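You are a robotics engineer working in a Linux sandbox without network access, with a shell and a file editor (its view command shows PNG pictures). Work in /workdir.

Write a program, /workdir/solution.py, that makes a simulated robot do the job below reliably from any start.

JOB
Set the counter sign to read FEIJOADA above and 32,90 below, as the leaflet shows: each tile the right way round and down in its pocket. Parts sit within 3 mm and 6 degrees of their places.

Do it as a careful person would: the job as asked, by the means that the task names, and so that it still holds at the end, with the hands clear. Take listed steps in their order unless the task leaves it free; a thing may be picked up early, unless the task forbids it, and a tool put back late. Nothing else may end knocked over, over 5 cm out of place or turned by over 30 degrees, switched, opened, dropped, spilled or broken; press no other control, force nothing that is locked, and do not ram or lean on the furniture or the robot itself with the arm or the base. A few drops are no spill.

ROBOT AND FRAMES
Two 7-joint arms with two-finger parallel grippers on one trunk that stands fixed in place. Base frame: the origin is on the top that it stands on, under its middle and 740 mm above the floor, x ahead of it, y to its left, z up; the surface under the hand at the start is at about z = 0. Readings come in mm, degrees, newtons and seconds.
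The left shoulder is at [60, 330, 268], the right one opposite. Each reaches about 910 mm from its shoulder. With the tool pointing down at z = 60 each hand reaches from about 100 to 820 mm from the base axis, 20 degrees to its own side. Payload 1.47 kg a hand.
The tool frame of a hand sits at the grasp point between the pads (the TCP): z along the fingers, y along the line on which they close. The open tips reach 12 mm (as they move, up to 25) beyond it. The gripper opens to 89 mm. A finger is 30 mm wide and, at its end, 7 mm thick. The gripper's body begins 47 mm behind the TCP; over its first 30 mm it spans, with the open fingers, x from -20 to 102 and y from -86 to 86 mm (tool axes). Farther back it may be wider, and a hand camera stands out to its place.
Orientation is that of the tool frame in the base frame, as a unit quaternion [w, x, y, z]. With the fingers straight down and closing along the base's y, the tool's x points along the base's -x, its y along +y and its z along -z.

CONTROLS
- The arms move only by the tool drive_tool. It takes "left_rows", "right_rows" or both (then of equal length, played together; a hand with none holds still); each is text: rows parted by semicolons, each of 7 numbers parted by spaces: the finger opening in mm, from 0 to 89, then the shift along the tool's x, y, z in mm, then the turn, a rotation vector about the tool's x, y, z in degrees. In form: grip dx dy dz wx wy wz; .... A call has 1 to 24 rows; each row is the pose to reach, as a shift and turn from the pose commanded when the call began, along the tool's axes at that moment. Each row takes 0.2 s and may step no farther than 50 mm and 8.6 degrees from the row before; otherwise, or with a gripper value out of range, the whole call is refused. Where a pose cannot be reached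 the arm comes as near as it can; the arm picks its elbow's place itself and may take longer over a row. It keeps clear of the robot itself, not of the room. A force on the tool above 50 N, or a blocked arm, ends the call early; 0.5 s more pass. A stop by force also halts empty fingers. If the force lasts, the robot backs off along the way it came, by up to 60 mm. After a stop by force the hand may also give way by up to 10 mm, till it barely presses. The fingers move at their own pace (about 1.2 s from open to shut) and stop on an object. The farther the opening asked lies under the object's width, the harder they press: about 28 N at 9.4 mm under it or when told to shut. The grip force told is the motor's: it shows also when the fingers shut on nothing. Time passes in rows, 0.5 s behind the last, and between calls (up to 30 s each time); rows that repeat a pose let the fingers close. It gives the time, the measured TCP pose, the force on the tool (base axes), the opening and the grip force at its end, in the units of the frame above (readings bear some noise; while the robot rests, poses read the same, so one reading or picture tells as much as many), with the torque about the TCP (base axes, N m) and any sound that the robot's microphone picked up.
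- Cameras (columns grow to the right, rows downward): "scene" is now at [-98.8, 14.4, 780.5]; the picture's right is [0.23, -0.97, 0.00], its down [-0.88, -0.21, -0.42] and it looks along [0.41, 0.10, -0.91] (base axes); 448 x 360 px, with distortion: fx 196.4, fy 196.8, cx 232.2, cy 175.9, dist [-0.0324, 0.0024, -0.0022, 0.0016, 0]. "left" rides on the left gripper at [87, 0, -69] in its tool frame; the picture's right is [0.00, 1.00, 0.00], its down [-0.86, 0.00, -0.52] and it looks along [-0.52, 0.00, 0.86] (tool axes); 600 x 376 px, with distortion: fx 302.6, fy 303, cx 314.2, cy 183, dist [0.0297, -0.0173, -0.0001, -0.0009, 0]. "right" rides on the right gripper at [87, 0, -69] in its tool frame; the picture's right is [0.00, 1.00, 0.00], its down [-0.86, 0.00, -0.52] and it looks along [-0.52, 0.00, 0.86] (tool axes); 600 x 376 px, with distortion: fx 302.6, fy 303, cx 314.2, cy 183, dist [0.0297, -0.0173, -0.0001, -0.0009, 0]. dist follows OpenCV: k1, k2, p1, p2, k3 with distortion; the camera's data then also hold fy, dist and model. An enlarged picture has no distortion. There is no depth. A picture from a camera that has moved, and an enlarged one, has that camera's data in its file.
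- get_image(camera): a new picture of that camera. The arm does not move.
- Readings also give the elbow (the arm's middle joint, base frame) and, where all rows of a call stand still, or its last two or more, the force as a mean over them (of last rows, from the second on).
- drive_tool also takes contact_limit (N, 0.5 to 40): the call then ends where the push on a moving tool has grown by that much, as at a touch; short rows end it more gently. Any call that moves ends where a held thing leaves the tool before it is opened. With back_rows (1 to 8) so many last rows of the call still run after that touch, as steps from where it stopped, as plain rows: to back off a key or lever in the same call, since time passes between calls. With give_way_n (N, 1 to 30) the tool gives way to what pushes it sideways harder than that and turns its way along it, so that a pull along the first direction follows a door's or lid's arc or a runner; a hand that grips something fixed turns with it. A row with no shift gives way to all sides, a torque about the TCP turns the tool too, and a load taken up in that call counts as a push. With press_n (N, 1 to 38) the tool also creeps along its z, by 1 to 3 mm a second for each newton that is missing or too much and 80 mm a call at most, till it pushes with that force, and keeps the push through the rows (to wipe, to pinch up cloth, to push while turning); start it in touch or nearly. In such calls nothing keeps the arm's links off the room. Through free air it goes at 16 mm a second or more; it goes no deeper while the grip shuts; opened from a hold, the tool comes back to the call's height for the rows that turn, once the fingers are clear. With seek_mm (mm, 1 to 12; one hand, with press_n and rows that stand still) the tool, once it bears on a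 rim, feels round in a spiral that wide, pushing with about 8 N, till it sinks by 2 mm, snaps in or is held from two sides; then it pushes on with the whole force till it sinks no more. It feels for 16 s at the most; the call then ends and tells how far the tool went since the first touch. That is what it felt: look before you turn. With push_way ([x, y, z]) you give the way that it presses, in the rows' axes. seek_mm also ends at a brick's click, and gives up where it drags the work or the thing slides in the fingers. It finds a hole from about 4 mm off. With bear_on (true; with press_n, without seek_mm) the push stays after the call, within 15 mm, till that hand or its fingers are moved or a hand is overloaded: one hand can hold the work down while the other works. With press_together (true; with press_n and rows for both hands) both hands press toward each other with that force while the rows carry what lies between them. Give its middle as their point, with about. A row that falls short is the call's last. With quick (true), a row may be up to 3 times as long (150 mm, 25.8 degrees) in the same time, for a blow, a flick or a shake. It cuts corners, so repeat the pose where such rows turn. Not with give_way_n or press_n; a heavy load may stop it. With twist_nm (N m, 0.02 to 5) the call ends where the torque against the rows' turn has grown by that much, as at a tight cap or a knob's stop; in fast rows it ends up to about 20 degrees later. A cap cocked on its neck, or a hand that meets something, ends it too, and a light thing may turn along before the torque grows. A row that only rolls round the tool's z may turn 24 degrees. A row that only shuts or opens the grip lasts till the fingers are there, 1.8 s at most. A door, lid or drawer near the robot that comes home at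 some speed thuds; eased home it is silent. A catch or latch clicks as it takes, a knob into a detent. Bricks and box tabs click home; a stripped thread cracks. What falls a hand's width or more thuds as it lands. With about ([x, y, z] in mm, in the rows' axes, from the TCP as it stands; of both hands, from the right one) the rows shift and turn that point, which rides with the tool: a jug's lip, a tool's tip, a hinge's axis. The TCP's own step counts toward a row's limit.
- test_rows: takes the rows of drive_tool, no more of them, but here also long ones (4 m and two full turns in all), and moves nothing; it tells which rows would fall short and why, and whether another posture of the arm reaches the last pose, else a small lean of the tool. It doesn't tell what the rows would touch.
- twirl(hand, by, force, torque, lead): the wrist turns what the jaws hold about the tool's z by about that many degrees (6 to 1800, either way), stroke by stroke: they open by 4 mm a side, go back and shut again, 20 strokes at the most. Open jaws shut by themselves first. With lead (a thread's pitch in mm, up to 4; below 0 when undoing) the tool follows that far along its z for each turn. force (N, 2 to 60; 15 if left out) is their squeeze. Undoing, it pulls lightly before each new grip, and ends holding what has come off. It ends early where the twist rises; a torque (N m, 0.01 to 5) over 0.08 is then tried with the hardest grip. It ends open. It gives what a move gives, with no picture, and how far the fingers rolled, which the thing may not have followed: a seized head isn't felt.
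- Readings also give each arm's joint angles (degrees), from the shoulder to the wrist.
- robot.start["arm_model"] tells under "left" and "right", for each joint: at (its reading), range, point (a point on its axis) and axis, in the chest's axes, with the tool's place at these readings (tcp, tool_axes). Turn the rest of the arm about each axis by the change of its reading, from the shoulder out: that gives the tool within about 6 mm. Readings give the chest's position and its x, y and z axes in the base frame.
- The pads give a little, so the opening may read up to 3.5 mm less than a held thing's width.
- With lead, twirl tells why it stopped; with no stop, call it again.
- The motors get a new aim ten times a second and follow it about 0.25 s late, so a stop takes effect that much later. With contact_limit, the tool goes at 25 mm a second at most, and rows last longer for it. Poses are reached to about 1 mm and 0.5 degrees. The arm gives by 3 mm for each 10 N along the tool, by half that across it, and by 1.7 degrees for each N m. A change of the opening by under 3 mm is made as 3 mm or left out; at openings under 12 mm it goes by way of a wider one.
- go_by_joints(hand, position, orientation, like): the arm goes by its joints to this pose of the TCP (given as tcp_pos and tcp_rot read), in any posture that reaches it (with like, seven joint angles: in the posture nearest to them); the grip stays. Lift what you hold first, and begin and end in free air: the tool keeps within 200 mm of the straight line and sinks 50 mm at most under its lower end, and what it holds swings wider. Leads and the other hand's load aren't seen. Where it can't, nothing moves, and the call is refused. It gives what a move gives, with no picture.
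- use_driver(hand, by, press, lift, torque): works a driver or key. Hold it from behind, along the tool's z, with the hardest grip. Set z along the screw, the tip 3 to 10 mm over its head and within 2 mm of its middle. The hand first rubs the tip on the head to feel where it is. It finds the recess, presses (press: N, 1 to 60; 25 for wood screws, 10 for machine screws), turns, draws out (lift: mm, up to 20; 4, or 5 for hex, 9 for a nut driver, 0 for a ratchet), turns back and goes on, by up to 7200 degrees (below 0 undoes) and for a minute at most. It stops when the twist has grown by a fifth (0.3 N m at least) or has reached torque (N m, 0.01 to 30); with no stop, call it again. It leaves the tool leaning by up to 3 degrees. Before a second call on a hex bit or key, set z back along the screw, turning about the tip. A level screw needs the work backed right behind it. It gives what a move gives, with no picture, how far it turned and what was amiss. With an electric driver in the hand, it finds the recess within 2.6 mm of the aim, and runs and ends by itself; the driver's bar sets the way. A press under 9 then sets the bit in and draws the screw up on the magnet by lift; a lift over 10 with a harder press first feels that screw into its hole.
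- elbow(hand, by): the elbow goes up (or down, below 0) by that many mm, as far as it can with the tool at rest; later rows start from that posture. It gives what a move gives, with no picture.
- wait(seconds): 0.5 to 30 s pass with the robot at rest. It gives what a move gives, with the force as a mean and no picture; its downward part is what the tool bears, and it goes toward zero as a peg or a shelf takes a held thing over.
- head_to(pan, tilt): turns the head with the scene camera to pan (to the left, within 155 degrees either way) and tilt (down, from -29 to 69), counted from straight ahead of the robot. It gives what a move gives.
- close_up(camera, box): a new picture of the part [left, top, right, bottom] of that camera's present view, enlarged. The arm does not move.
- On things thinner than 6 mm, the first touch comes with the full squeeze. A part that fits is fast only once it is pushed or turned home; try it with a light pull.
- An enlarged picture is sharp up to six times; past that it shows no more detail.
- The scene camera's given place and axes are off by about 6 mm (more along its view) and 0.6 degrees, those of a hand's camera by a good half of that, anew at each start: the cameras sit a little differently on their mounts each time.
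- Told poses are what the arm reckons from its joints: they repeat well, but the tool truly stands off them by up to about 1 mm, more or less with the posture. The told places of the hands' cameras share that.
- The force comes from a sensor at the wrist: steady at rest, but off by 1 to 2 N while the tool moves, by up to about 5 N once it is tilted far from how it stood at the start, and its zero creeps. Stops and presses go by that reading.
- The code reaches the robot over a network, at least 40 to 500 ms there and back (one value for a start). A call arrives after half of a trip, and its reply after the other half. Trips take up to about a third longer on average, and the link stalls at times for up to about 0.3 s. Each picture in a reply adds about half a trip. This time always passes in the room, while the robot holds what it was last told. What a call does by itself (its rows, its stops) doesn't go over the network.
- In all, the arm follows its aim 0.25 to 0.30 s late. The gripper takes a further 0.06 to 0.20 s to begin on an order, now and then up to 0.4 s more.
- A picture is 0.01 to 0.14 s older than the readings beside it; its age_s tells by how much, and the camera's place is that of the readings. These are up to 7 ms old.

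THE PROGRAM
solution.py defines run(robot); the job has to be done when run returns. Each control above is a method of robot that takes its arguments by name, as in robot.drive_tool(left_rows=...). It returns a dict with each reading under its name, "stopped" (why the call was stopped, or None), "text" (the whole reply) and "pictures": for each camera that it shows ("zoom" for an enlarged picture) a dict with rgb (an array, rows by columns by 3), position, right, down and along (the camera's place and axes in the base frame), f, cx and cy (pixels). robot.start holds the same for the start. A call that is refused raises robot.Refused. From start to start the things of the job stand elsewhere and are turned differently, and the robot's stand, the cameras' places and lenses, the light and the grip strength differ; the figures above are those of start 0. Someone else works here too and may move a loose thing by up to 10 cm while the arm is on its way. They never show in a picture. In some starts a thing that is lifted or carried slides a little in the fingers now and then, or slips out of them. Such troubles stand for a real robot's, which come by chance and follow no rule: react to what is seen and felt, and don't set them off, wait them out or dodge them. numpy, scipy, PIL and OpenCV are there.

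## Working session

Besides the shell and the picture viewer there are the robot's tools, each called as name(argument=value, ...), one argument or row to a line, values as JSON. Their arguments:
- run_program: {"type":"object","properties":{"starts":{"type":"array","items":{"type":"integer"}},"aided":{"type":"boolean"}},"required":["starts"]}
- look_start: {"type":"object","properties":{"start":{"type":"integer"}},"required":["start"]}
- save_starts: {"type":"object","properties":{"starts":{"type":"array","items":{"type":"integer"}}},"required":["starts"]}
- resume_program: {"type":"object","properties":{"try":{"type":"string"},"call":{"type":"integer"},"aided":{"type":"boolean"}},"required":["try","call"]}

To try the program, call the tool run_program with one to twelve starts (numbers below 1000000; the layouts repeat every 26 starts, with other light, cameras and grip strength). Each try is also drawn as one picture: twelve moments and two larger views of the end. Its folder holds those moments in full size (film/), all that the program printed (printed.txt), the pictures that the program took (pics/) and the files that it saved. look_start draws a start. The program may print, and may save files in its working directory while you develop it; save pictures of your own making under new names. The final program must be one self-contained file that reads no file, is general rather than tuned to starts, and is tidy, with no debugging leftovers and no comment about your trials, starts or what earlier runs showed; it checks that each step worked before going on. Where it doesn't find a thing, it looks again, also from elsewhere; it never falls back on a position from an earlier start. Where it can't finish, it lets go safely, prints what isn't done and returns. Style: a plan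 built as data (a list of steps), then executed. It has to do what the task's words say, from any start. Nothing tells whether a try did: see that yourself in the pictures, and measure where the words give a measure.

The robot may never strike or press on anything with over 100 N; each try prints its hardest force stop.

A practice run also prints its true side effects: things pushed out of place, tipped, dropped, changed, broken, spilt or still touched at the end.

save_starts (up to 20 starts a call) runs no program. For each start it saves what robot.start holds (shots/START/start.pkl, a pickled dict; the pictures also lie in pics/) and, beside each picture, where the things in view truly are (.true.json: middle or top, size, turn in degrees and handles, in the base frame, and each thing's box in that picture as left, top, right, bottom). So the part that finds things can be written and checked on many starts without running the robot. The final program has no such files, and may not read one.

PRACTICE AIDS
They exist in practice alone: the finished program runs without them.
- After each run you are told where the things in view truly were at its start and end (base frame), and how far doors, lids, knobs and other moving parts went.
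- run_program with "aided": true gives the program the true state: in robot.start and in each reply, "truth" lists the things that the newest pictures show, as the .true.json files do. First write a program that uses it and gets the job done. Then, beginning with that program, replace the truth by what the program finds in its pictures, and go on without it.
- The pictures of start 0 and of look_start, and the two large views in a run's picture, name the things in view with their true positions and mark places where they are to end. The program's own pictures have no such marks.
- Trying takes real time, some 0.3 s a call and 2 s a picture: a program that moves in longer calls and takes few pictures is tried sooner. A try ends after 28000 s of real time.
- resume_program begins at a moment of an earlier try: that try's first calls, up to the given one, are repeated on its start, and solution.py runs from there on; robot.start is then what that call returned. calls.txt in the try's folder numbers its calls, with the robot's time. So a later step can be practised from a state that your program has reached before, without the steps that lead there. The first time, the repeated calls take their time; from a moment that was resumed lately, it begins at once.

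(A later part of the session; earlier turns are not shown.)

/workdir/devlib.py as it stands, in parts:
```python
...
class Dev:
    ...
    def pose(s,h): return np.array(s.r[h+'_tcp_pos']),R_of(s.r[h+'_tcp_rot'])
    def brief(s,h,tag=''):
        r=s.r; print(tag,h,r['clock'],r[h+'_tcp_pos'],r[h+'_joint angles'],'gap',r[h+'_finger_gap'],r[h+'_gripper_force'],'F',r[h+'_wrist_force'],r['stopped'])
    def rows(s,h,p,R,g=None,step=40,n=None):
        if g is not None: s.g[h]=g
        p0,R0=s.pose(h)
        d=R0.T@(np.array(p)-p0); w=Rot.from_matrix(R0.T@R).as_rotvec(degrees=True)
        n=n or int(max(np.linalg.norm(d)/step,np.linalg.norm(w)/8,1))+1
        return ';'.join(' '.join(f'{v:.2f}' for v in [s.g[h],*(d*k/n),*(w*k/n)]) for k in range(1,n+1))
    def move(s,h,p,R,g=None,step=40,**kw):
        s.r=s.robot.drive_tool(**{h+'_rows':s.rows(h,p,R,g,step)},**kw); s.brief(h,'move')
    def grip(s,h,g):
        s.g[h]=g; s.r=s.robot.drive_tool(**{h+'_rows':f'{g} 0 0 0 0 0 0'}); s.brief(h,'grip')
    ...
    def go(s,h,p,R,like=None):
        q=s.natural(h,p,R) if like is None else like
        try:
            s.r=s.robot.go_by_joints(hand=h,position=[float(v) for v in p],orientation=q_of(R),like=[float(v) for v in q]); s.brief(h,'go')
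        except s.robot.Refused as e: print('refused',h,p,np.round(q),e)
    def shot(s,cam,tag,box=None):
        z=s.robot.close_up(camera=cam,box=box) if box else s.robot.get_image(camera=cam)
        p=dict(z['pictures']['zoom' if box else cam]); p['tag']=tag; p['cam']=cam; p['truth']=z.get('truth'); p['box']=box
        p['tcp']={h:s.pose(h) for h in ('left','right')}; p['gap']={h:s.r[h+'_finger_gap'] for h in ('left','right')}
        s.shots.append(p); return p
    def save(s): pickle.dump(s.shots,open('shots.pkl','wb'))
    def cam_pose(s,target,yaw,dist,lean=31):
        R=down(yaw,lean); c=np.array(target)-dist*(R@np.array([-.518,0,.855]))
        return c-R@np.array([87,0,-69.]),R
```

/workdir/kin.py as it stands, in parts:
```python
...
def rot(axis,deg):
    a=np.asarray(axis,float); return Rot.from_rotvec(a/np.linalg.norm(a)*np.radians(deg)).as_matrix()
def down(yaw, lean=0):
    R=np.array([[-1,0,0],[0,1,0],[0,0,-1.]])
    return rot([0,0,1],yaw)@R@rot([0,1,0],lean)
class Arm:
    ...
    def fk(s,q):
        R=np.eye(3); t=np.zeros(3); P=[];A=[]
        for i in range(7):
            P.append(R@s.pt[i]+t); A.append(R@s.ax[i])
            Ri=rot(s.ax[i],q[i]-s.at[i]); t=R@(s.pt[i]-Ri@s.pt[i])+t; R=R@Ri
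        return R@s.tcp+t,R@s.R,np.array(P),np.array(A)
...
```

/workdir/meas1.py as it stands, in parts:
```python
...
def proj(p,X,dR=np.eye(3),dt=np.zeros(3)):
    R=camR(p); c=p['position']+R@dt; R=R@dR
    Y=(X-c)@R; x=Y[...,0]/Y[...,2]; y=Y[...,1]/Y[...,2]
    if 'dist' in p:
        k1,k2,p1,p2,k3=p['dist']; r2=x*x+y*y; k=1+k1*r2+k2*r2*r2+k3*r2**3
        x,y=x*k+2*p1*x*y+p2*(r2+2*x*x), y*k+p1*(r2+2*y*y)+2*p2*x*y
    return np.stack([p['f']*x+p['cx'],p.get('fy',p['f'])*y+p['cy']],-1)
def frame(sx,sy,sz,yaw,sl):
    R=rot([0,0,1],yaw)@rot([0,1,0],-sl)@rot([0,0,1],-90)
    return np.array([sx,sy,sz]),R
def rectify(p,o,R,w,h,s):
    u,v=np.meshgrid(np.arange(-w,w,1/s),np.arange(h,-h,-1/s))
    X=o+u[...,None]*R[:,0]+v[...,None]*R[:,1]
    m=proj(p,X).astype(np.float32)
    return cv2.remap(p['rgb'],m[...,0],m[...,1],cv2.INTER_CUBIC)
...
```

View /workdir/view/a.png

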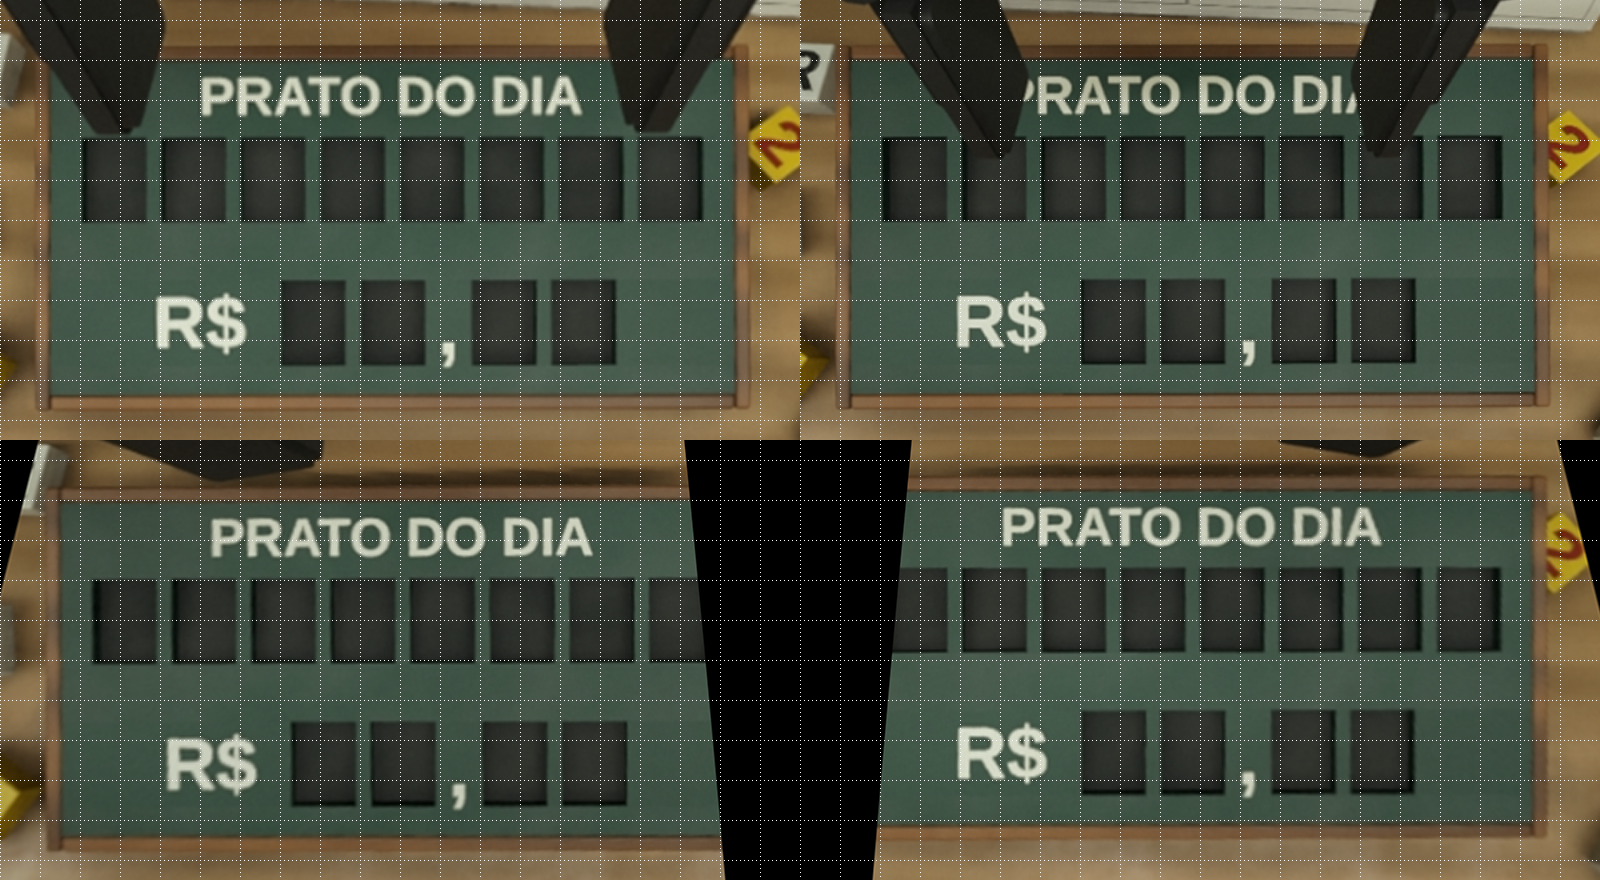

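```bash
cd /workdir; cat > meas2.py <<'EOF'
from meas1 import *
np.set_printoptions(precision=2,suppress=True,linewidth=150)
P=[p for p in S if p['tag'].startswith('sign')]
def pockets(g):
    pitch,w,h,v1,v2,u0,u1,u2,u3=g
    return [((i-3.5)*pitch,v1) for i in range(8)]+[(u,v2) for u in (u0,u1,u2,u3)]
def edgepts(g):
    w,h=g[1],g[2]; pts=[];nr=[]
    for (u,v) in pockets(g):
        for t in (-.3,0,.3):
            for s in (-1,1):
                pts+= [(u+s*w/2,v+t*h),(u+t*w,v+s*h/2)]; nr+=[(s,0),(0,s)]
    return np.array(pts),np.array(nr,float)
x=np.r_[256,100,44,0,15, 40,33,43,20,-51,-41,-1,55,95, np.zeros(6)].astype(float)
def world(x,uv):
    o,R=frame(*x[:5]); return o+uv[...,:1]*R[:,0]+uv[...,1:]*R[:,1]
def pj(p,x,uv): return proj(p,world(x,uv),Rot.from_rotvec(np.radians(x[14:17])).as_matrix(),x[17:20])
for it,rng in enumerate((6,5,3,2,1.5,1.5)):
    pts,nr=edgepts(x[5:14]); obs=[]
    for k,p in enumerate(P):
        G=p['rgb'][...,1].astype(float)
        t=np.arange(-rng-1,rng+1.01,.05)
        tang=nr[:,::-1]
        prof=0
        for a in np.linspace(-3,3,7):
            px=pj(p,x,pts[:,None]+t[None,:,None]*nr[:,None]+a*tang[:,None])
            prof=prof+map_coordinates(G,[px[...,1],px[...,0]],order=1,cval=np.nan)/7
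        d=gaussian_filter(np.gradient(prof,axis=1),(0,4))
        for i in range(len(pts)):
            if np.isnan(d[i]).any(): continue
            j=np.argmax(d[i,20:-20])+20
            if prof[i,min(j+20,len(t)-1)]-prof[i,j-20]<15: continue
            q=pts[i]+t[j]*nr[i]; a=pj(p,x,q); b=pj(p,x,q+tang[i]); n=np.array([-(b-a)[1],(b-a)[0]]); n/=np.linalg.norm(n)
            sc=abs((pj(p,x,q+nr[i])-a)@n)
            obs.append((k,i,*a,*(n/sc)))
    obs=np.array(obs); K=obs[:,0].astype(int); I=obs[:,1].astype(int)
    def res(x):
        pts,_=edgepts(x[5:14]); r=np.zeros(len(obs))
        for k,p in enumerate(P):
            m=K==k
            r[m]=((pj(p,x,pts[I[m]])-obs[m,2:4])*obs[m,4:6]).sum(1)
        return r
    s=least_squares(res,x,loss='soft_l1',f_scale=.2); x=s.x
    print(len(obs),np.median(np.abs(s.fun)),x)
for k,p in enumerate(P):
    m=K==k
    if m.sum(): print(p['tag'],m.sum(),np.median(np.abs(s.fun[m])).round(2),end=' | ')
np.save('view/x.npy',x)
EOF
python3 meas2.py
```

```text
1672 0.15088285732272755 [246.82 101.22  45.95  -0.05  15.1   39.92  32.72  42.69  32.17 -39.69 -39.93   0.1   55.89  95.86  -0.3   -0.06   0.18  -2.61   1.61  -5.4 ]
1683 0.14842624009300556 [171.82 101.12  25.88   0.06  15.09  39.93  32.71  42.69 109.86  37.98 -39.94   0.04  55.91  95.84  -0.32  -0.03   0.09  -2.75   1.57  -5.58]
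1698 0.15048039962498716 [-379.68  100.54 -122.73    0.06   15.08   39.93   32.72   42.7   681.04  609.16  -39.93    0.04   55.92   95.85   -0.32   -0.03    0.09   -2.78
    1.59   -5.64]
1702 0.14996453829403153 [-156.13  100.8   -62.52    0.06   15.09   39.93   32.72   42.69  449.52  377.65  -39.93    0.05   55.92   95.85   -0.31   -0.03    0.09   -2.77
    1.59   -5.63]
1705 0.14987042403088602 [-162.71  100.78  -64.22    0.06   15.08   39.93   32.72   42.69  456.32  384.44  -39.93    0.05   55.92   95.86   -0.31   -0.03    0.09   -2.78
    1.59   -5.64]
1705 0.1496358794421849 [-132.87  100.8   -56.24    0.06   15.09   39.93   32.72   42.69  425.42  353.55  -39.93    0.05   55.92   95.85   -0.31   -0.03    0.09   -2.77
    1.6    -5.62]
sign 0 13 300 144 0.3 | signz 0 13 300 22 0.14 | signz 0 13 300 15 0.15 | signz 0 13 300 55 0.09 | signz 0 13 300 59 0.05 | sign 0 13 220 139 0.15 | signz 0 13 220 29 0.1 | signz 0 13 220 21 0.15 | signz 0 13 220 46 0.1 | signz 0 13 220 46 0.15 | sign 90 20 280 139 0.25 | signz 90 20 280 34 0.05 | signz 90 20 280 32 0.05 | signz 90 20 280 37 0.05 | signz 90 20 280 34 0.05 | sign -90 20 280 139 0.2 | signz -90 20 280 12 0.07 | signz -90 20 280 33 0.05 | signz -90 20 280 39 0.06 | signz -90 20 280 38 0.05 | sign 45 0 300 144 0.15 | signz 45 0 300 47 0.15 | signz 45 0 300 15 0.2 | signz 45 0 300 28 0.15 | signz 45 0 300 61 0.3 | sign 180 31 300 144 0.15 | signz 180 31 300 28 0.25 | signz 180 31 300 31 0.25 | signz 180 31 300 39 0.35 | signz 180 31 300 55 0.3 | 
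```

```bash
cd /workdir; cat > main.py <<'EOF'
def run(robot):
    d=Dev(robot)
    try:
        d.go('left',[250,150,330],down(0))
        d.go('right',[373,-274,400],down(90))
        p,R=d.cam_pose([250,150,420],90,350,-59); d.go('right',p,R)
        d.shot('right','g yaw0')
        d.go('left',[250,150,330],down(90))
        d.shot('right','g yaw90')
        for g in (60,42):
            d.grip('left',g); d.shot('right',f'g yaw90 {g}')
        d.go('left',[350,450,330],down(90))
        d.go('right',[373,-274,400],down(90))
        p,R=d.cam_pose([60,330,150],110,420,-40); d.go('right',p,R); d.shot('right','lbase')
        d.go('right',[373,-274,400],down(90))
        p,R=d.cam_pose([0,0,150],140,380,-40); d.go('right',p,R); d.shot('right','post')
        d.go('right',[373,-274,400],down(90))
        d.go('right',[280,-450,200],down(90))
        for g in (89,60,42,30,0):
            d.move('right',[280,-450,40],down(90),g); d.grip('right',g)
            d.move('right',[280,-450,0],down(90),g,step=2,contact_limit=3)
            print(d.r['text'][:200] if g==89 else '')
        d.move('right',[280,-450,200],down(90),60)
        d.go('right',[200,-450,300],down(90))
        d.go('left',[250,50,250],down(90))
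        d.go('left',[200,-150,200],down(90))
        for yaw,lean in ((90,0),(90,20),(45,20)):
            r=robot.test_rows(left_rows=d.rows('left',[101,-251,30],down(yaw,lean),60)); print(r.keys(),r['text'])
        d.go('left',[250,50,250],down(90))
    finally: d.save()
EOF
cat kin.py devlib.py main.py > solution.py
```

```text
(no output)
```

run_program(
  starts=[0],
)

```text
start 0: the program ran to its end; ended at 76 s after 42 calls; force stops 0; side effects: none; picture: runs/006_start0/film.png
truly, at the start (base frame, mm): letter f tile middle [427.0, -250.0, 9.0], turned 137.0 degrees; letter e tile middle [144.0, -142.0, 9.0], turned 133.0 degrees; letter i tile middle [406.0, 511.0, 9.0], turned -89.0 degrees; letter j tile middle [268.0, 357.0, 9.0], turned -74.0 degrees; letter o tile middle [204.0, -203.0, 9.0], turned -5.0 degrees; letter d tile middle [384.0, -382.0, 9.0], turned -142.0 degrees; letter a tile middle [168.0, -317.0, 9.0], turned -77.0 degrees; figure three tile middle [189.0, 331.0, 9.0], turned 149.0 degrees; figure two tile middle [316.0, -125.0, 9.0], turned -145.0 degrees; figure nine tile middle [101.0, -251.0, 9.0], turned -82.0 degrees; figure zero tile middle [285.0, 633.0, 9.0], turned 93.0 degrees; sign leaflet middle [516.0, 33.0, 133.0], turned -93.0 degrees; counter sign middle [256.0, 100.0, 36.0], turned -90.0 degrees; letter r tile middle [370.0, 350.0, 9.0], turned -93.0 degrees; figure five tile middle [285.0, 430.0, 9.0], turned -83.0 degrees
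truly, at the end (base frame, mm): letter f tile middle [427.0, -250.0, 9.0], turned 137.0 degrees; letter e tile middle [144.0, -142.0, 9.0], turned 133.0 degrees; letter i tile middle [406.0, 511.0, 9.0], turned -89.0 degrees; letter j tile middle [268.0, 357.0, 9.0], turned -74.0 degrees; letter o tile middle [204.0, -203.0, 9.0], turned -5.0 degrees; letter d tile middle [384.0, -382.0, 9.0], turned -142.0 degrees; letter a tile middle [168.0, -317.0, 9.0], turned -77.0 degrees; figure three tile middle [189.0, 331.0, 9.0], turned 149.0 degrees; figure two tile middle [316.0, -125.0, 9.0], turned -145.0 degrees; figure nine tile middle [101.0, -251.0, 9.0], turned -82.0 degrees; figure zero tile middle [285.0, 633.0, 9.0], turned 93.0 degrees; counter sign middle [256.0, 100.0, 36.0], turned -90.0 degrees; sign leaflet middle [516.0, 33.0, 133.0], turned -93.0 degrees; letter r tile middle [370.0, 350.0, 9.0], turned -93.0 degrees
hand): the force on the tool changed by as much as was asked; the commanded pose now lies on the row's line, as far along as the tool got

move right 54.4 [279.7, -449.4, 39.8] [-29.2, -18.6, 0.9, 173.1, 0.2, 25.3, 61.5] gap 30.0 0.2 F [-0.2, 0.2, 0.0] None
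grip right 55.5 [279.9, -449.4, 39.8] [-29.1, -18.5, 0.9, 173.1, 0.2, 25.3, 61.5] gap 30.0 0.1 F [-0.3, 0.3, -0.1] None
move right 58.4 [280.5, -449.8, 25.1] [-29.2, -13.7, 0.9, 173.1, 0.2, 20.5, 61.5] gap 30.0 0.7 F [0.1, 0.2, 0.4] stopped in row 10 (right hand): the force on the tool changed by as much as was asked; the commanded pose now lies on the row's line, as far along as the tool got

move right 59.8 [279.3, -450.3, 39.6] [-29.0, -18.3, 0.3, 172.9, 0.7, 25.6, 60.6] gap 0.0 23.0 F [-0.2, 0.3, -0.4] None
grip right 61.0 [279.4, -450.4, 39.5] [-29.0, -18.3, 0.3, 172.8, 0.7, 25.6, 60.6] gap 0.0 23.5 F [-0.4, 0.4, -0.5] None
move right 63.8 [280.1, -450.6, 24.6] [-29.0, -13.4, 0.4, 172.9, 0.8, 20.7, 60.6] gap 0.0 22.0 F [-0.4, 0.3, 0.5] stopped in row 10 (right hand): the force on the tool changed by as much as was asked; the commanded pose now lies on the row's line, as far along as the tool got

move right 65.7 [278.5, -449.3, 199.3] [-29.2, -46.3, 0.5, 159.4, 0.4, 66.2, 60.6] gap 59.6 0.0 F [-0.2, 0.2, 0.2] None
go right 67.3 [199.5, -449.8, 300.5] [-40.4, -61.2, -0.1, 148.8, 0.0, 92.3, 49.5] gap 59.6 0.1 F [0.4, -0.4, -0.1] None
go left 70.2 [249.6, 49.9, 249.5] [54.6, -26.6, 1.2, 138.7, 0.4, 67.9, -34.5] gap 42.2 0.0 F [-0.2, 0.2, -0.2] None
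go left 72.2 [199.3, -150.2, 199.9] [66.8, 7.4, 7.4, 112.8, -1.3, 60.0, -15.3] gap 42.2 0.1 F [0.2, 0.3, -0.3] None
dict_keys(['stopped', 'text', 'left hand would fall short', 'pictures']) left hand would fall short: row 2, 3, 4, 5, 6 (row 2: the arm would meet the other arm; short by 35.0 mm and 0.0 degrees; no clear posture reaches the last pose from here)
dict_keys(['stopped', 'text', 'left hand would fall short', 'pictures']) left hand would fall short: row 2, 3, 4, 5, 6 (row 2: the arm would meet the other arm; short by 35.0 mm and 3.0 degrees; no clear posture reaches the last pose from here)
dict_keys(['stopped', 'text', 'left hand would fall short', 'pictures']) left hand would fall short: row 1, 2, 3, 4, 5, 6, 7 (row 1: the arm would meet the other arm; short by 9.0 mm and 2.0 degrees; no clear posture reaches the last pose from here)
go left 75.3 [250.1, 50.0, 249.8] [54.6, -26.7, 1.1, 138.7, 0.4, 67.8, -34.5] gap 42.2 0.1 F [0.0, 0.1, -0.6] None
```

```bash
cd /workdir; head -32 runs/006_start0/printed.txt | cut -c1-150; python3 -c "
import pickle,cv2,numpy as np
S=pickle.load(open('runs/006_start0/shots.pkl','rb'))
a=[s['rgb'][::-1,::-1] for s in S]
m=np.vstack([np.hstack(a[i*3:i*3+3]) for i in range(2)])
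cv2.imwrite('view/a.png',m[:,:,::-1])
"
```

```text
go left 1.5 [249.4, 150.4, 330.2] [44.5, -43.2, -0.5, 136.3, -0.6, 86.6, -135.8] gap 88.8 0.0 F [-0.1, 0.1, -0.3] None
go right 7.3 [373.3, -274.0, 399.4] [8.7, -28.8, 1.0, 115.7, 0.4, 93.2, 99.6] gap 88.8 0.1 F [-0.2, 0.3, 0.2] None
go right 9.6 [250.3, -96.2, 457.7] [8.1, -57.5, 0.0, 142.8, 58.5, 85.5, 98.1] gap 88.8 0.1 F [-0.1, -0.2, -0.6] None
go left 13.0 [250.3, 150.4, 329.7] [43.0, -42.9, 0.3, 136.1, 0.1, 86.7, -46.7] gap 88.8 0.1 F [-0.1, -0.2, -0.5] None
grip left 15.3 [250.2, 150.5, 329.5] [43.0, -42.9, 0.3, 136.1, 0.1, 86.7, -46.8] gap 59.9 0.0 F [0.1, -0.3, -0.5] None
grip left 17.7 [250.3, 150.5, 329.5] [43.0, -42.9, 0.3, 136.1, 0.1, 86.7, -46.8] gap 42.2 0.1 F [-0.1, -0.1, -0.5] None
go left 20.8 [349.5, 450.1, 330.0] [-20.2, -32.4, -1.8, 129.7, -0.9, 82.5, -111.6] gap 42.2 0.0 F [0.1, -0.1, -0.5] None
go right 23.1 [372.7, -274.6, 399.9] [9.7, -28.7, 0.2, 115.5, 0.2, 93.5, 99.7] gap 88.8 0.0 F [0.0, 0.4, 0.0] None
go right 25.3 [157.7, 60.7, 288.0] [65.0, -34.6, 0.4, 150.1, 42.7, 42.2, 108.8] gap 88.8 0.0 F [-0.2, 0.0, -0.2] None
go right 28.0 [373.7, -274.9, 400.7] [10.0, -29.1, -0.2, 115.7, 0.3, 93.0, 99.7] gap 88.8 0.0 F [0.1, 0.6, 0.2] None
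go right 30.1 [190.1, -159.9, 275.1] [13.6, -42.7, 0.4, 149.3, 31.8, 98.1, 51.0] gap 88.8 0.1 F [-0.9, 0.5, -0.2] None
go right 32.7 [373.2, -274.1, 399.7] [9.6, -29.0, 0.3, 115.7, 0.2, 93.1, 100.1] gap 88.8 0.0 F [-0.1, 0.1, -0.4] None
go right 34.7 [279.4, -449.9, 199.5] [-28.8, -45.3, 0.0, 158.8, 0.2, 66.5, 61.1] gap 88.8 0.1 F [0.1, 0.0, -0.1] None
move right 36.4 [279.5, -450.0, 41.0] [-29.2, -18.7, 0.7, 172.8, 0.0, 26.0, 61.5] gap 88.8 0.1 F [0.2, 0.0, 0.3] None
grip right 37.5 [279.4, -450.6, 40.4] [-29.2, -18.5, 0.7, 173.0, -0.1, 25.6, 61.5] gap 88.8 0.0 F [0.0, 0.4, 0.3] None
move right 41.8 [280.6, -450.0, 12.4] [-29.3, -9.5, 0.9, 173.1, -0.1, 16.3, 61.7] gap 88.8 0.1 F [0.1, 0.1, 0.2] stopped in row 17 (right hand): the f
clock: 41.8
left_tcp_pos: [349.7, 449.6, 329.9]
left_tcp_rot: [0.001, -0.707, 0.707, -0.001]
left_wrist_force: [0.0, -0.3, -0.3]
left_ft_torque: [0.04, 0.0, 0.0]
left_finger_gap: 42.2
left_gripper_for
move right 43.2 [279.6, -449.7, 39.5] [-28.9, -18.3, 0.4, 172.9, 0.7, 25.6, 60.9] gap 59.9 0.1 F [0.0, 0.0, 0.0] None
grip right 44.4 [279.7, -449.7, 39.3] [-28.9, -18.2, 0.4, 172.8, 0.7, 25.6, 60.9] gap 59.9 0.0 F [-0.3, -0.1, -0.1] None
move right 47.6 [280.5, -450.2, 21.2] [-28.9, -12.3, 0.3, 172.9, 0.7, 19.6, 60.7] gap 59.9 0.2 F [-0.7, 0.4, 1.1] stopped in row 12 (right hand): the 

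move right 48.9 [279.1, -450.1, 39.6] [-29.0, -18.4, 0.3, 173.0, 0.6, 25.7, 60.7] gap 42.2 0.0 F [0.3, 0.0, 0.1] None
grip right 50.1 [279.2, -450.3, 39.6] [-29.0, -18.4, 0.3, 172.9, 0.6, 25.7, 60.7] gap 42.2 0.1 F [0.3, 0.0, 0.1] None
move right 53.1 [279.7, -449.9, 23.9] [-29.3, -13.5, 0.8, 173.3, 0.1, 20.1, 61.4] gap 42.2 0.0 F [0.2, 0.3, 0.4] stopped in row 10 (right hand): the f

move right 54.4 [279.7, -449.4, 39.8] [-29.2, -18.6, 0.9, 173.1, 0.2, 25.3, 61.5] gap 30.0 0.2 F [-0.2, 0.2, 0.0] None
```

View /workdir/view/a.png

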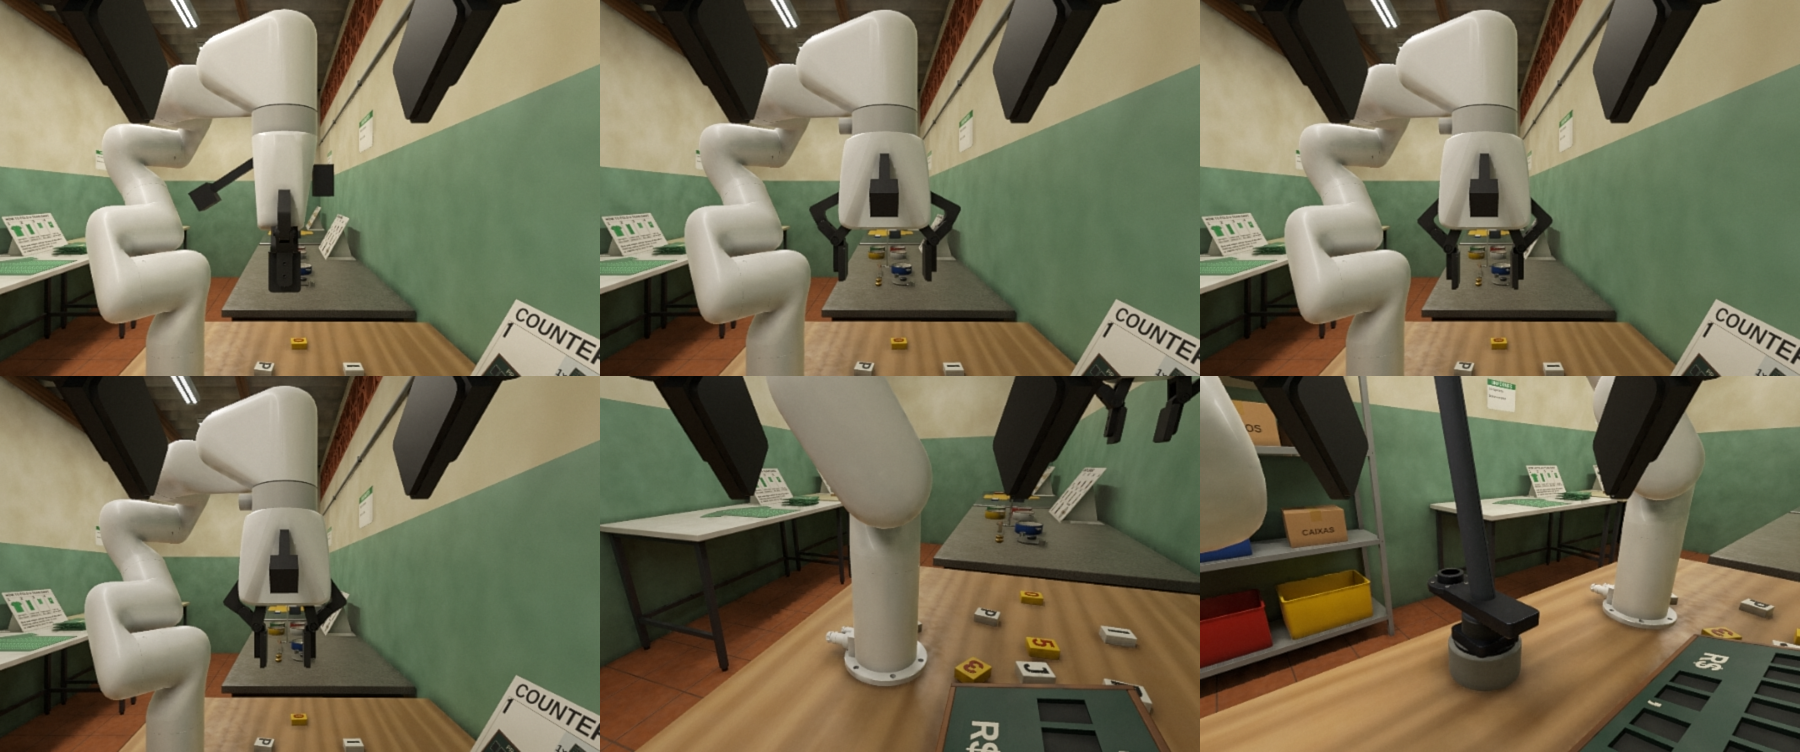

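```bash
cd /workdir; cat > meas3.py <<'EOF'
from meas1 import *
S=pickle.load(open('runs/006_start0/shots.pkl','rb'))
def grid(im,w,h,s,o):
    im=(255*(im/255.)**.6).astype(np.uint8)
    for u in range(-w,w,20):
        im[::4,int((u+w)*s)]=(255,0,0) if u==0 else (0,0,255)
        if u%40==0: cv2.putText(im,str(u),(int((u+w)*s),12),0,.4,(255,255,0))
    for v in range(-h+20,h+1,20):
        im[int((h-v)*s),::4]=(255,0,0) if v+o==0 else (0,0,255); cv2.putText(im,str(v+o),(0,int((h-v)*s)),0,.4,(255,255,0))
    return im
ims=[]
for p in (S[0],S[1],S[2]):
    t,R=p['tcp']['left']
    ims.append(grid(rectify(p,t+[0,0,120],np.array([[1,0,0],[0,0,1],[0,-1,0.]]).T,140,180,2),140,180,2,120))
for p,c in ((S[4],[60,330,160]),(S[5],[0,0,160])):
    ims.append(grid(rectify(p,np.array(c),np.array([[1,0,0],[0,0,1],[0,-1,0.]]).T,140,180,2),140,180,2,160))
cv2.imwrite('view/a.png',np.hstack(ims[:3])[:,:,::-1]);cv2.imwrite('view/b.png',np.hstack(ims[3:])[:,:,::-1])
EOF
python3 meas3.py
```

```text
(no output)
```

View /workdir/view/a.png

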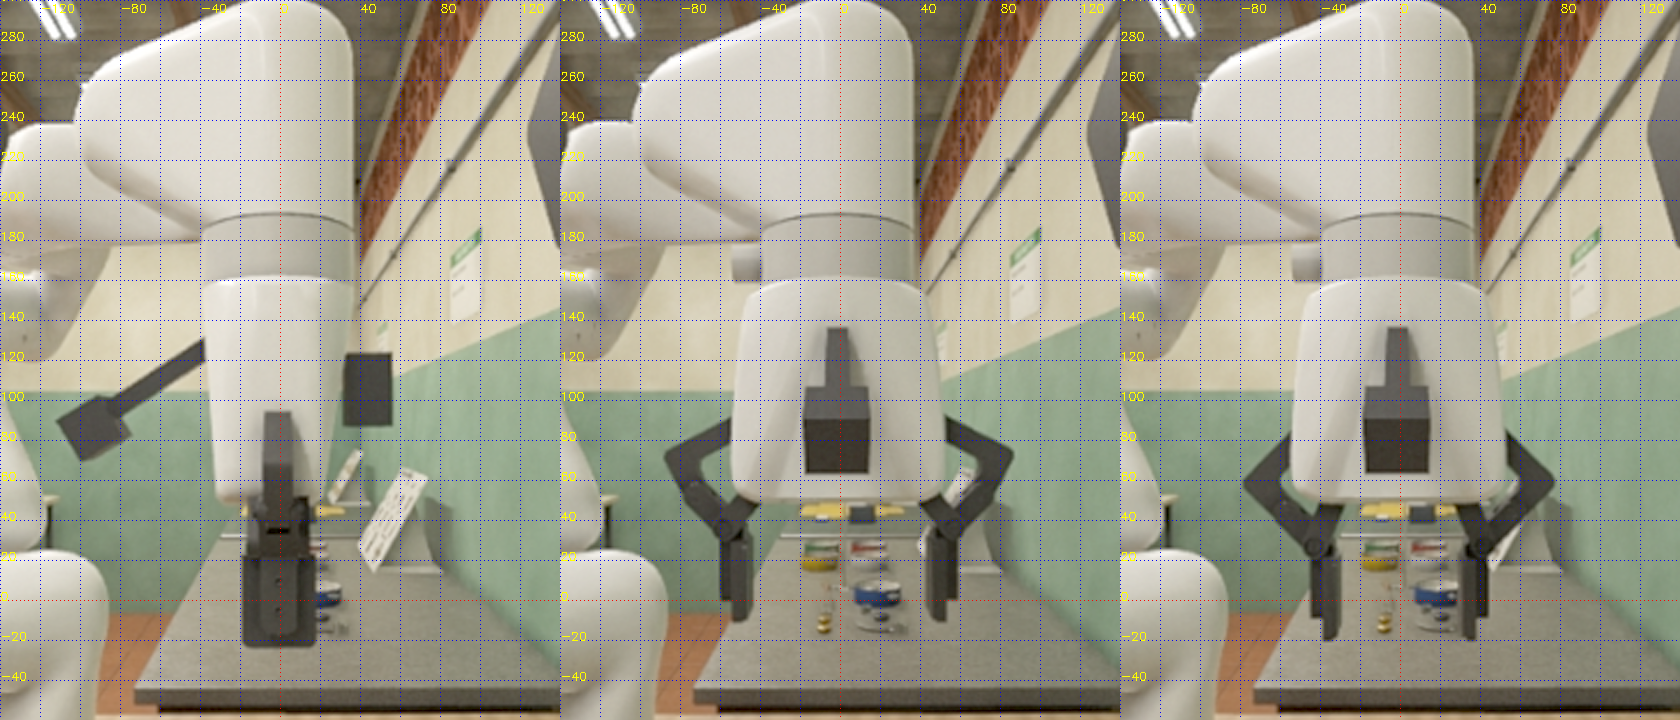

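View /workdir/view/b.png

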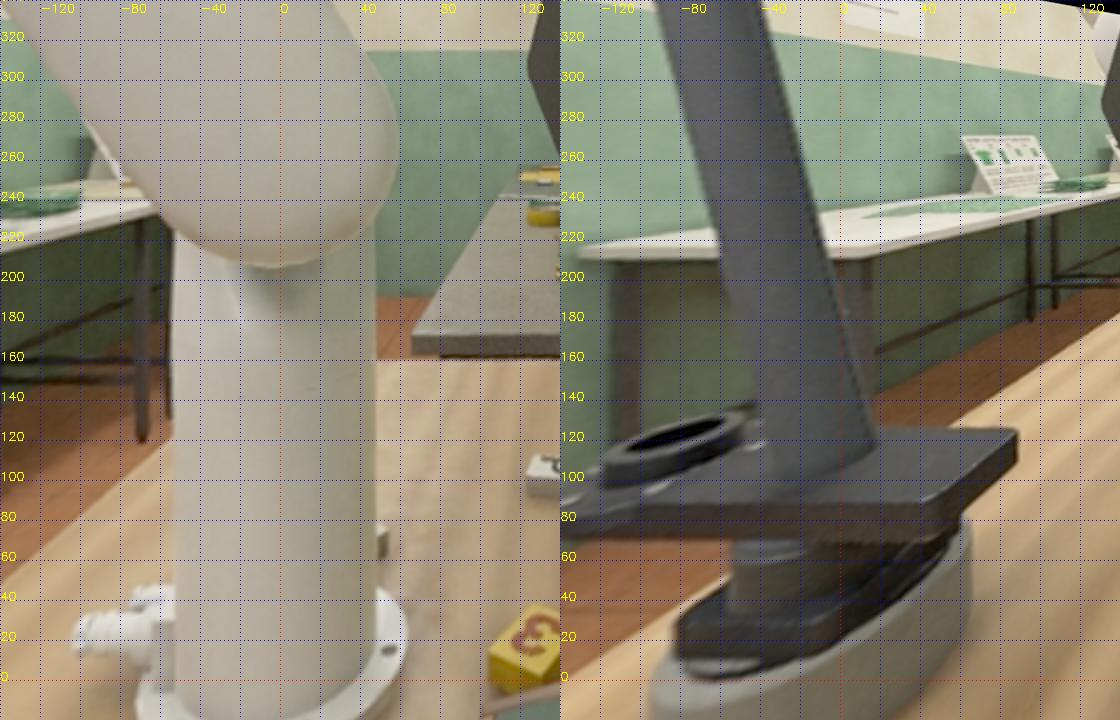

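```bash
cd /workdir; cat > main.py <<'EOF'
def run(robot):
    d=Dev(robot)
    def goq(h,q):
        p,R,_,_=d.arm[h].fk(q); d.go(h,p,R,like=q)
    try:
        d.go('left',[300,330,400],down(90))
        d.go('right',[373,-274,420],down(90))
        goq('left',[0,0,0,90,0,90,-90])
        p,R=d.cam_pose([250,330,400],90,700,-59); d.go('right',p,R); d.shot('right','side')
        d.go('right',[373,-274,420],down(90))
        goq('left',[-90,0,0,90,0,90,-90])
        p,R=d.cam_pose([60,330,400],110,600,-59); d.go('right',p,R); d.shot('right','back')
        d.go('right',[373,-274,420],down(90))
        goq('right',[-90,0,0,90,0,90,90])
        goq('left',[0,0,0,90,0,90,-90])
        d.go('left',[373,274,420],down(-90))
        p,R=d.cam_pose([60,-330,400],-110,600,-59); d.go('left',p,R); d.shot('left','backR')
        d.go('left',[373,274,420],down(-90))
        d.go('left',[300,330,300],down(-90))
        # J tile
        x,y,yaw=268,357,-74
        d.go('left',[x,y,100],down(yaw)); d.shot('left','hover')
        d.move('left',[x,y,45],down(yaw),56); d.grip('left',56)
        d.move('left',[x,y,32],down(yaw),56); d.grip('left',30); d.grip('left',30)
        d.move('left',[x,y,160],down(yaw)); d.shot('left','held')
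        Rs=rot([0,1,0],-15); n=Rs[:,2]; P=np.array([277.9,100+20,54.3])
        R=Rs@down(-90)
        d.go('left',P+n*90,R); d.shot('left','over')
        d.move('left',P+n*40,R); d.shot('left','near')
        d.r=robot.drive_tool(left_rows='30 0 0 0 0 0 0;'*3+'30 0 0 0 0 0 0',press_n=10,seek_mm=3); print(d.r['text'][:100]); d.brief('left')
        print('height',(d.pose('left')[0]-P)@n)
        d.shot('left','in')
        d.grip('left',50); d.move('left',P+n*90,R); d.shot('left','after')
    finally: d.save()
EOF
cat kin.py devlib.py main.py > solution.py
```

```text
(no output)
```

run_program(
  starts=[0],
  aided=true,
)

```text
start 0: the program ran to its end; ended at 71 s after 35 calls; force stops 0; side effects: none; picture: runs/007_start0/film.png
truly, at the start (base frame, mm): letter f tile middle [427.0, -250.0, 9.0], turned 137.0 degrees; letter e tile middle [144.0, -142.0, 9.0], turned 133.0 degrees; letter i tile middle [406.0, 511.0, 9.0], turned -89.0 degrees; letter j tile middle [268.0, 357.0, 9.0], turned -74.0 degrees; letter o tile middle [204.0, -203.0, 9.0], turned -5.0 degrees; letter d tile middle [384.0, -382.0, 9.0], turned -142.0 degrees; letter a tile middle [168.0, -317.0, 9.0], turned -77.0 degrees; figure three tile middle [189.0, 331.0, 9.0], turned 149.0 degrees; figure two tile middle [316.0, -125.0, 9.0], turned -145.0 degrees; figure nine tile middle [101.0, -251.0, 9.0], turned -82.0 degrees; figure zero tile middle [285.0, 633.0, 9.0], turned 93.0 degrees; sign leaflet middle [516.0, 33.0, 133.0], turned -93.0 degrees; counter sign middle [256.0, 100.0, 36.0], turned -90.0 degrees; letter r tile middle [370.0, 350.0, 9.0], turned -93.0 degrees; figure five tile middle [285.0, 430.0, 9.0], turned -83.0 degrees
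truly, at the end (base frame, mm): letter f tile middle [427.0, -250.0, 9.0], turned 137.0 degrees; letter e tile middle [144.0, -142.0, 9.0], turned 133.0 degrees; letter i tile middle [406.0, 511.0, 9.0], turned -89.0 degrees; letter j tile middle [277.0, 120.0, 57.0], turned -91.0 degrees; letter o tile middle [204.0, -203.0, 9.0], turned -5.0 degrees; letter d tile middle [384.0, -382.0, 9.0], turned -142.0 degrees; letter a tile middle [168.0, -317.0, 9.0], turned -77.0 degrees; figure three tile middle [189.0, 331.0, 9.0], turned 149.0 degrees; figure two tile middle [316.0, -125.0, 9.0], turned -145.0 degrees; figure nine tile middle [101.0, -251.0, 9.0], turned -82.0 degrees; counter sign middle [256.0, 100.0, 36.0], turned -90.0 degrees; sign leaflet middle [516.0, 33.0, 133.0], turned -93.0 degrees; figure five tile middle [285.0, 430.0, 9.0], turned -83.0 degrees
.1, -0.2, -0.5] None
go right 22.9 [372.8, -274.5, 419.6] [9.1, -27.9, 0.5, 111.5, 0.5, 96.2, 99.6] gap 88.8 0.0 F [-0.3, 0.0, -0.2] None
go right 26.8 [61.6, -800.8, 391.2] [-76.8, -0.3, -13.0, 90.4, 0.0, 89.6, 90.1] gap 88.8 0.1 F [0.2, 0.4, -0.4] None
go left 29.6 [531.5, 331.8, 391.5] [2.0, 0.1, -2.2, 89.9, -0.1, 90.0, -90.1] gap 88.8 0.1 F [0.1, 0.2, -0.4] None
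go left 35.3 [372.8, 273.9, 420.1] [9.1, -27.8, 0.9, 111.4, 0.2, 96.3, 99.8] gap 88.8 0.1 F [-0.1, -0.2, -0.3] None
go left 37.6 [230.1, 135.9, 437.1] [-5.9, -45.7, -0.4, 136.7, 55.5, 111.5, 75.0] gap 88.8 0.0 F [-0.3, 1.0, -0.4] None
go left 40.4 [373.4, 273.9, 420.1] [9.2, -27.6, 0.6, 111.2, 0.4, 96.5, 99.9] gap 88.8 0.0 F [-0.2, 0.2, -0.4] None
go left 42.1 [300.0, 330.2, 299.4] [0.9, -48.5, -0.7, 143.9, -0.4, 84.5, 90.5] gap 88.8 0.1 F [0.0, 0.4, 0.1] None
go left 44.0 [268.1, 356.7, 99.9] [-7.3, -47.0, -0.1, 176.7, 0.0, 50.4, 98.6] gap 88.8 0.0 F [-0.4, 0.1, -0.6] None
move left 46.1 [267.7, 357.0, 45.5] [-7.6, -32.1, 0.2, 180.7, 0.3, 31.5, 98.4] gap 55.9 0.1 F [0.2, 0.2, -0.9] None
grip left 47.3 [268.0, 357.1, 45.5] [-7.6, -32.1, 0.2, 180.7, 0.3, 31.3, 98.4] gap 55.9 0.0 F [0.2, -0.1, -0.5] None
move left 48.6 [268.0, 357.1, 31.6] [-7.6, -26.6, 0.3, 181.0, 0.4, 25.7, 98.3] gap 55.9 0.1 F [-0.2, 0.1, -0.4] None
grip left 50.5 [268.0, 357.1, 31.7] [-7.6, -26.8, 0.3, 181.0, 0.4, 25.6, 98.3] gap 42.2 27.9 F [-0.1, 0.2, 0.0] None
grip left 51.6 [268.0, 357.1, 31.7] [-7.6, -26.8, 0.3, 181.0, 0.4, 25.6, 98.3] gap 42.2 27.6 F [-0.2, 0.1, 0.0] None
move left 53.4 [268.2, 356.8, 160.4] [-7.3, -55.0, -0.1, 169.6, -0.1, 65.4, 98.6] gap 42.2 27.7 F [-0.3, 0.2, -0.7] None
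go left 56.3 [254.2, 119.9, 141.7] [51.5, -38.3, 3.0, 167.9, -15.0, 42.6, 154.5] gap 42.2 28.1 F [0.0, 0.2, -1.0] None
move left 58.3 [267.4, 120.7, 92.7] [45.5, -26.9, 4.8, 170.5, -20.2, 27.8, 157.0] gap 42.2 27.8 F [-0.1, 0.4, -0.2] None
clock: 66.8
left_tcp_pos: [271.1, 120.6, 78.4]
left_tcp_rot: [0.092, 0.707, 0.696, 0.09]
left_wrist_
 left 66.8 [271.1, 120.6, 78.4] [42.6, -22.9, 6.2, 170.7, -21.6, 23.4, 156.9] gap 42.2 28.2 F [-0.5, -1.0, -0.1] stopped in row 4 (left hand): it sank and bears again, or is held from two sides; the commanded pose is now the measured one
height 25.03878192026368
grip left 68.9 [271.1, 120.7, 78.4] [42.6, -22.8, 6.2, 170.7, -21.6, 23.4, 156.9] gap 50.0 0.0 F [0.3, 0.1, -0.7] None
move left 70.2 [254.3, 119.7, 141.4] [49.4, -38.9, 5.4, 168.5, -12.9, 41.6, 152.6] gap 50.0 0.0 F [-0.3, -0.1, -0.1] None
```

```bash
cd /workdir; python3 -c "
import pickle,cv2,numpy as np
S=pickle.load(open('runs/007_start0/shots.pkl','rb'))
a=[s['rgb'][::-1,::-1] for s in S]
m=np.vstack([np.hstack(a[i*3:i*3+3]) for i in range(3)])
cv2.imwrite('view/a.png',m[:,:,::-1])
print([t for t in S[-1]['truth'] if ' j ' in t['name']] if isinstance(S[-1]['truth'],list) else S[-1]['truth'])
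"
```

```text
[{'name': 'letter j tile', 'centre': [277.0, 120.0, 57.0], 'size': [32.0, 42.0, 18.0], 'yaw': -91.0, 'tilt': 15, 'foot_top_z': [42.0, 71.0]}]
```

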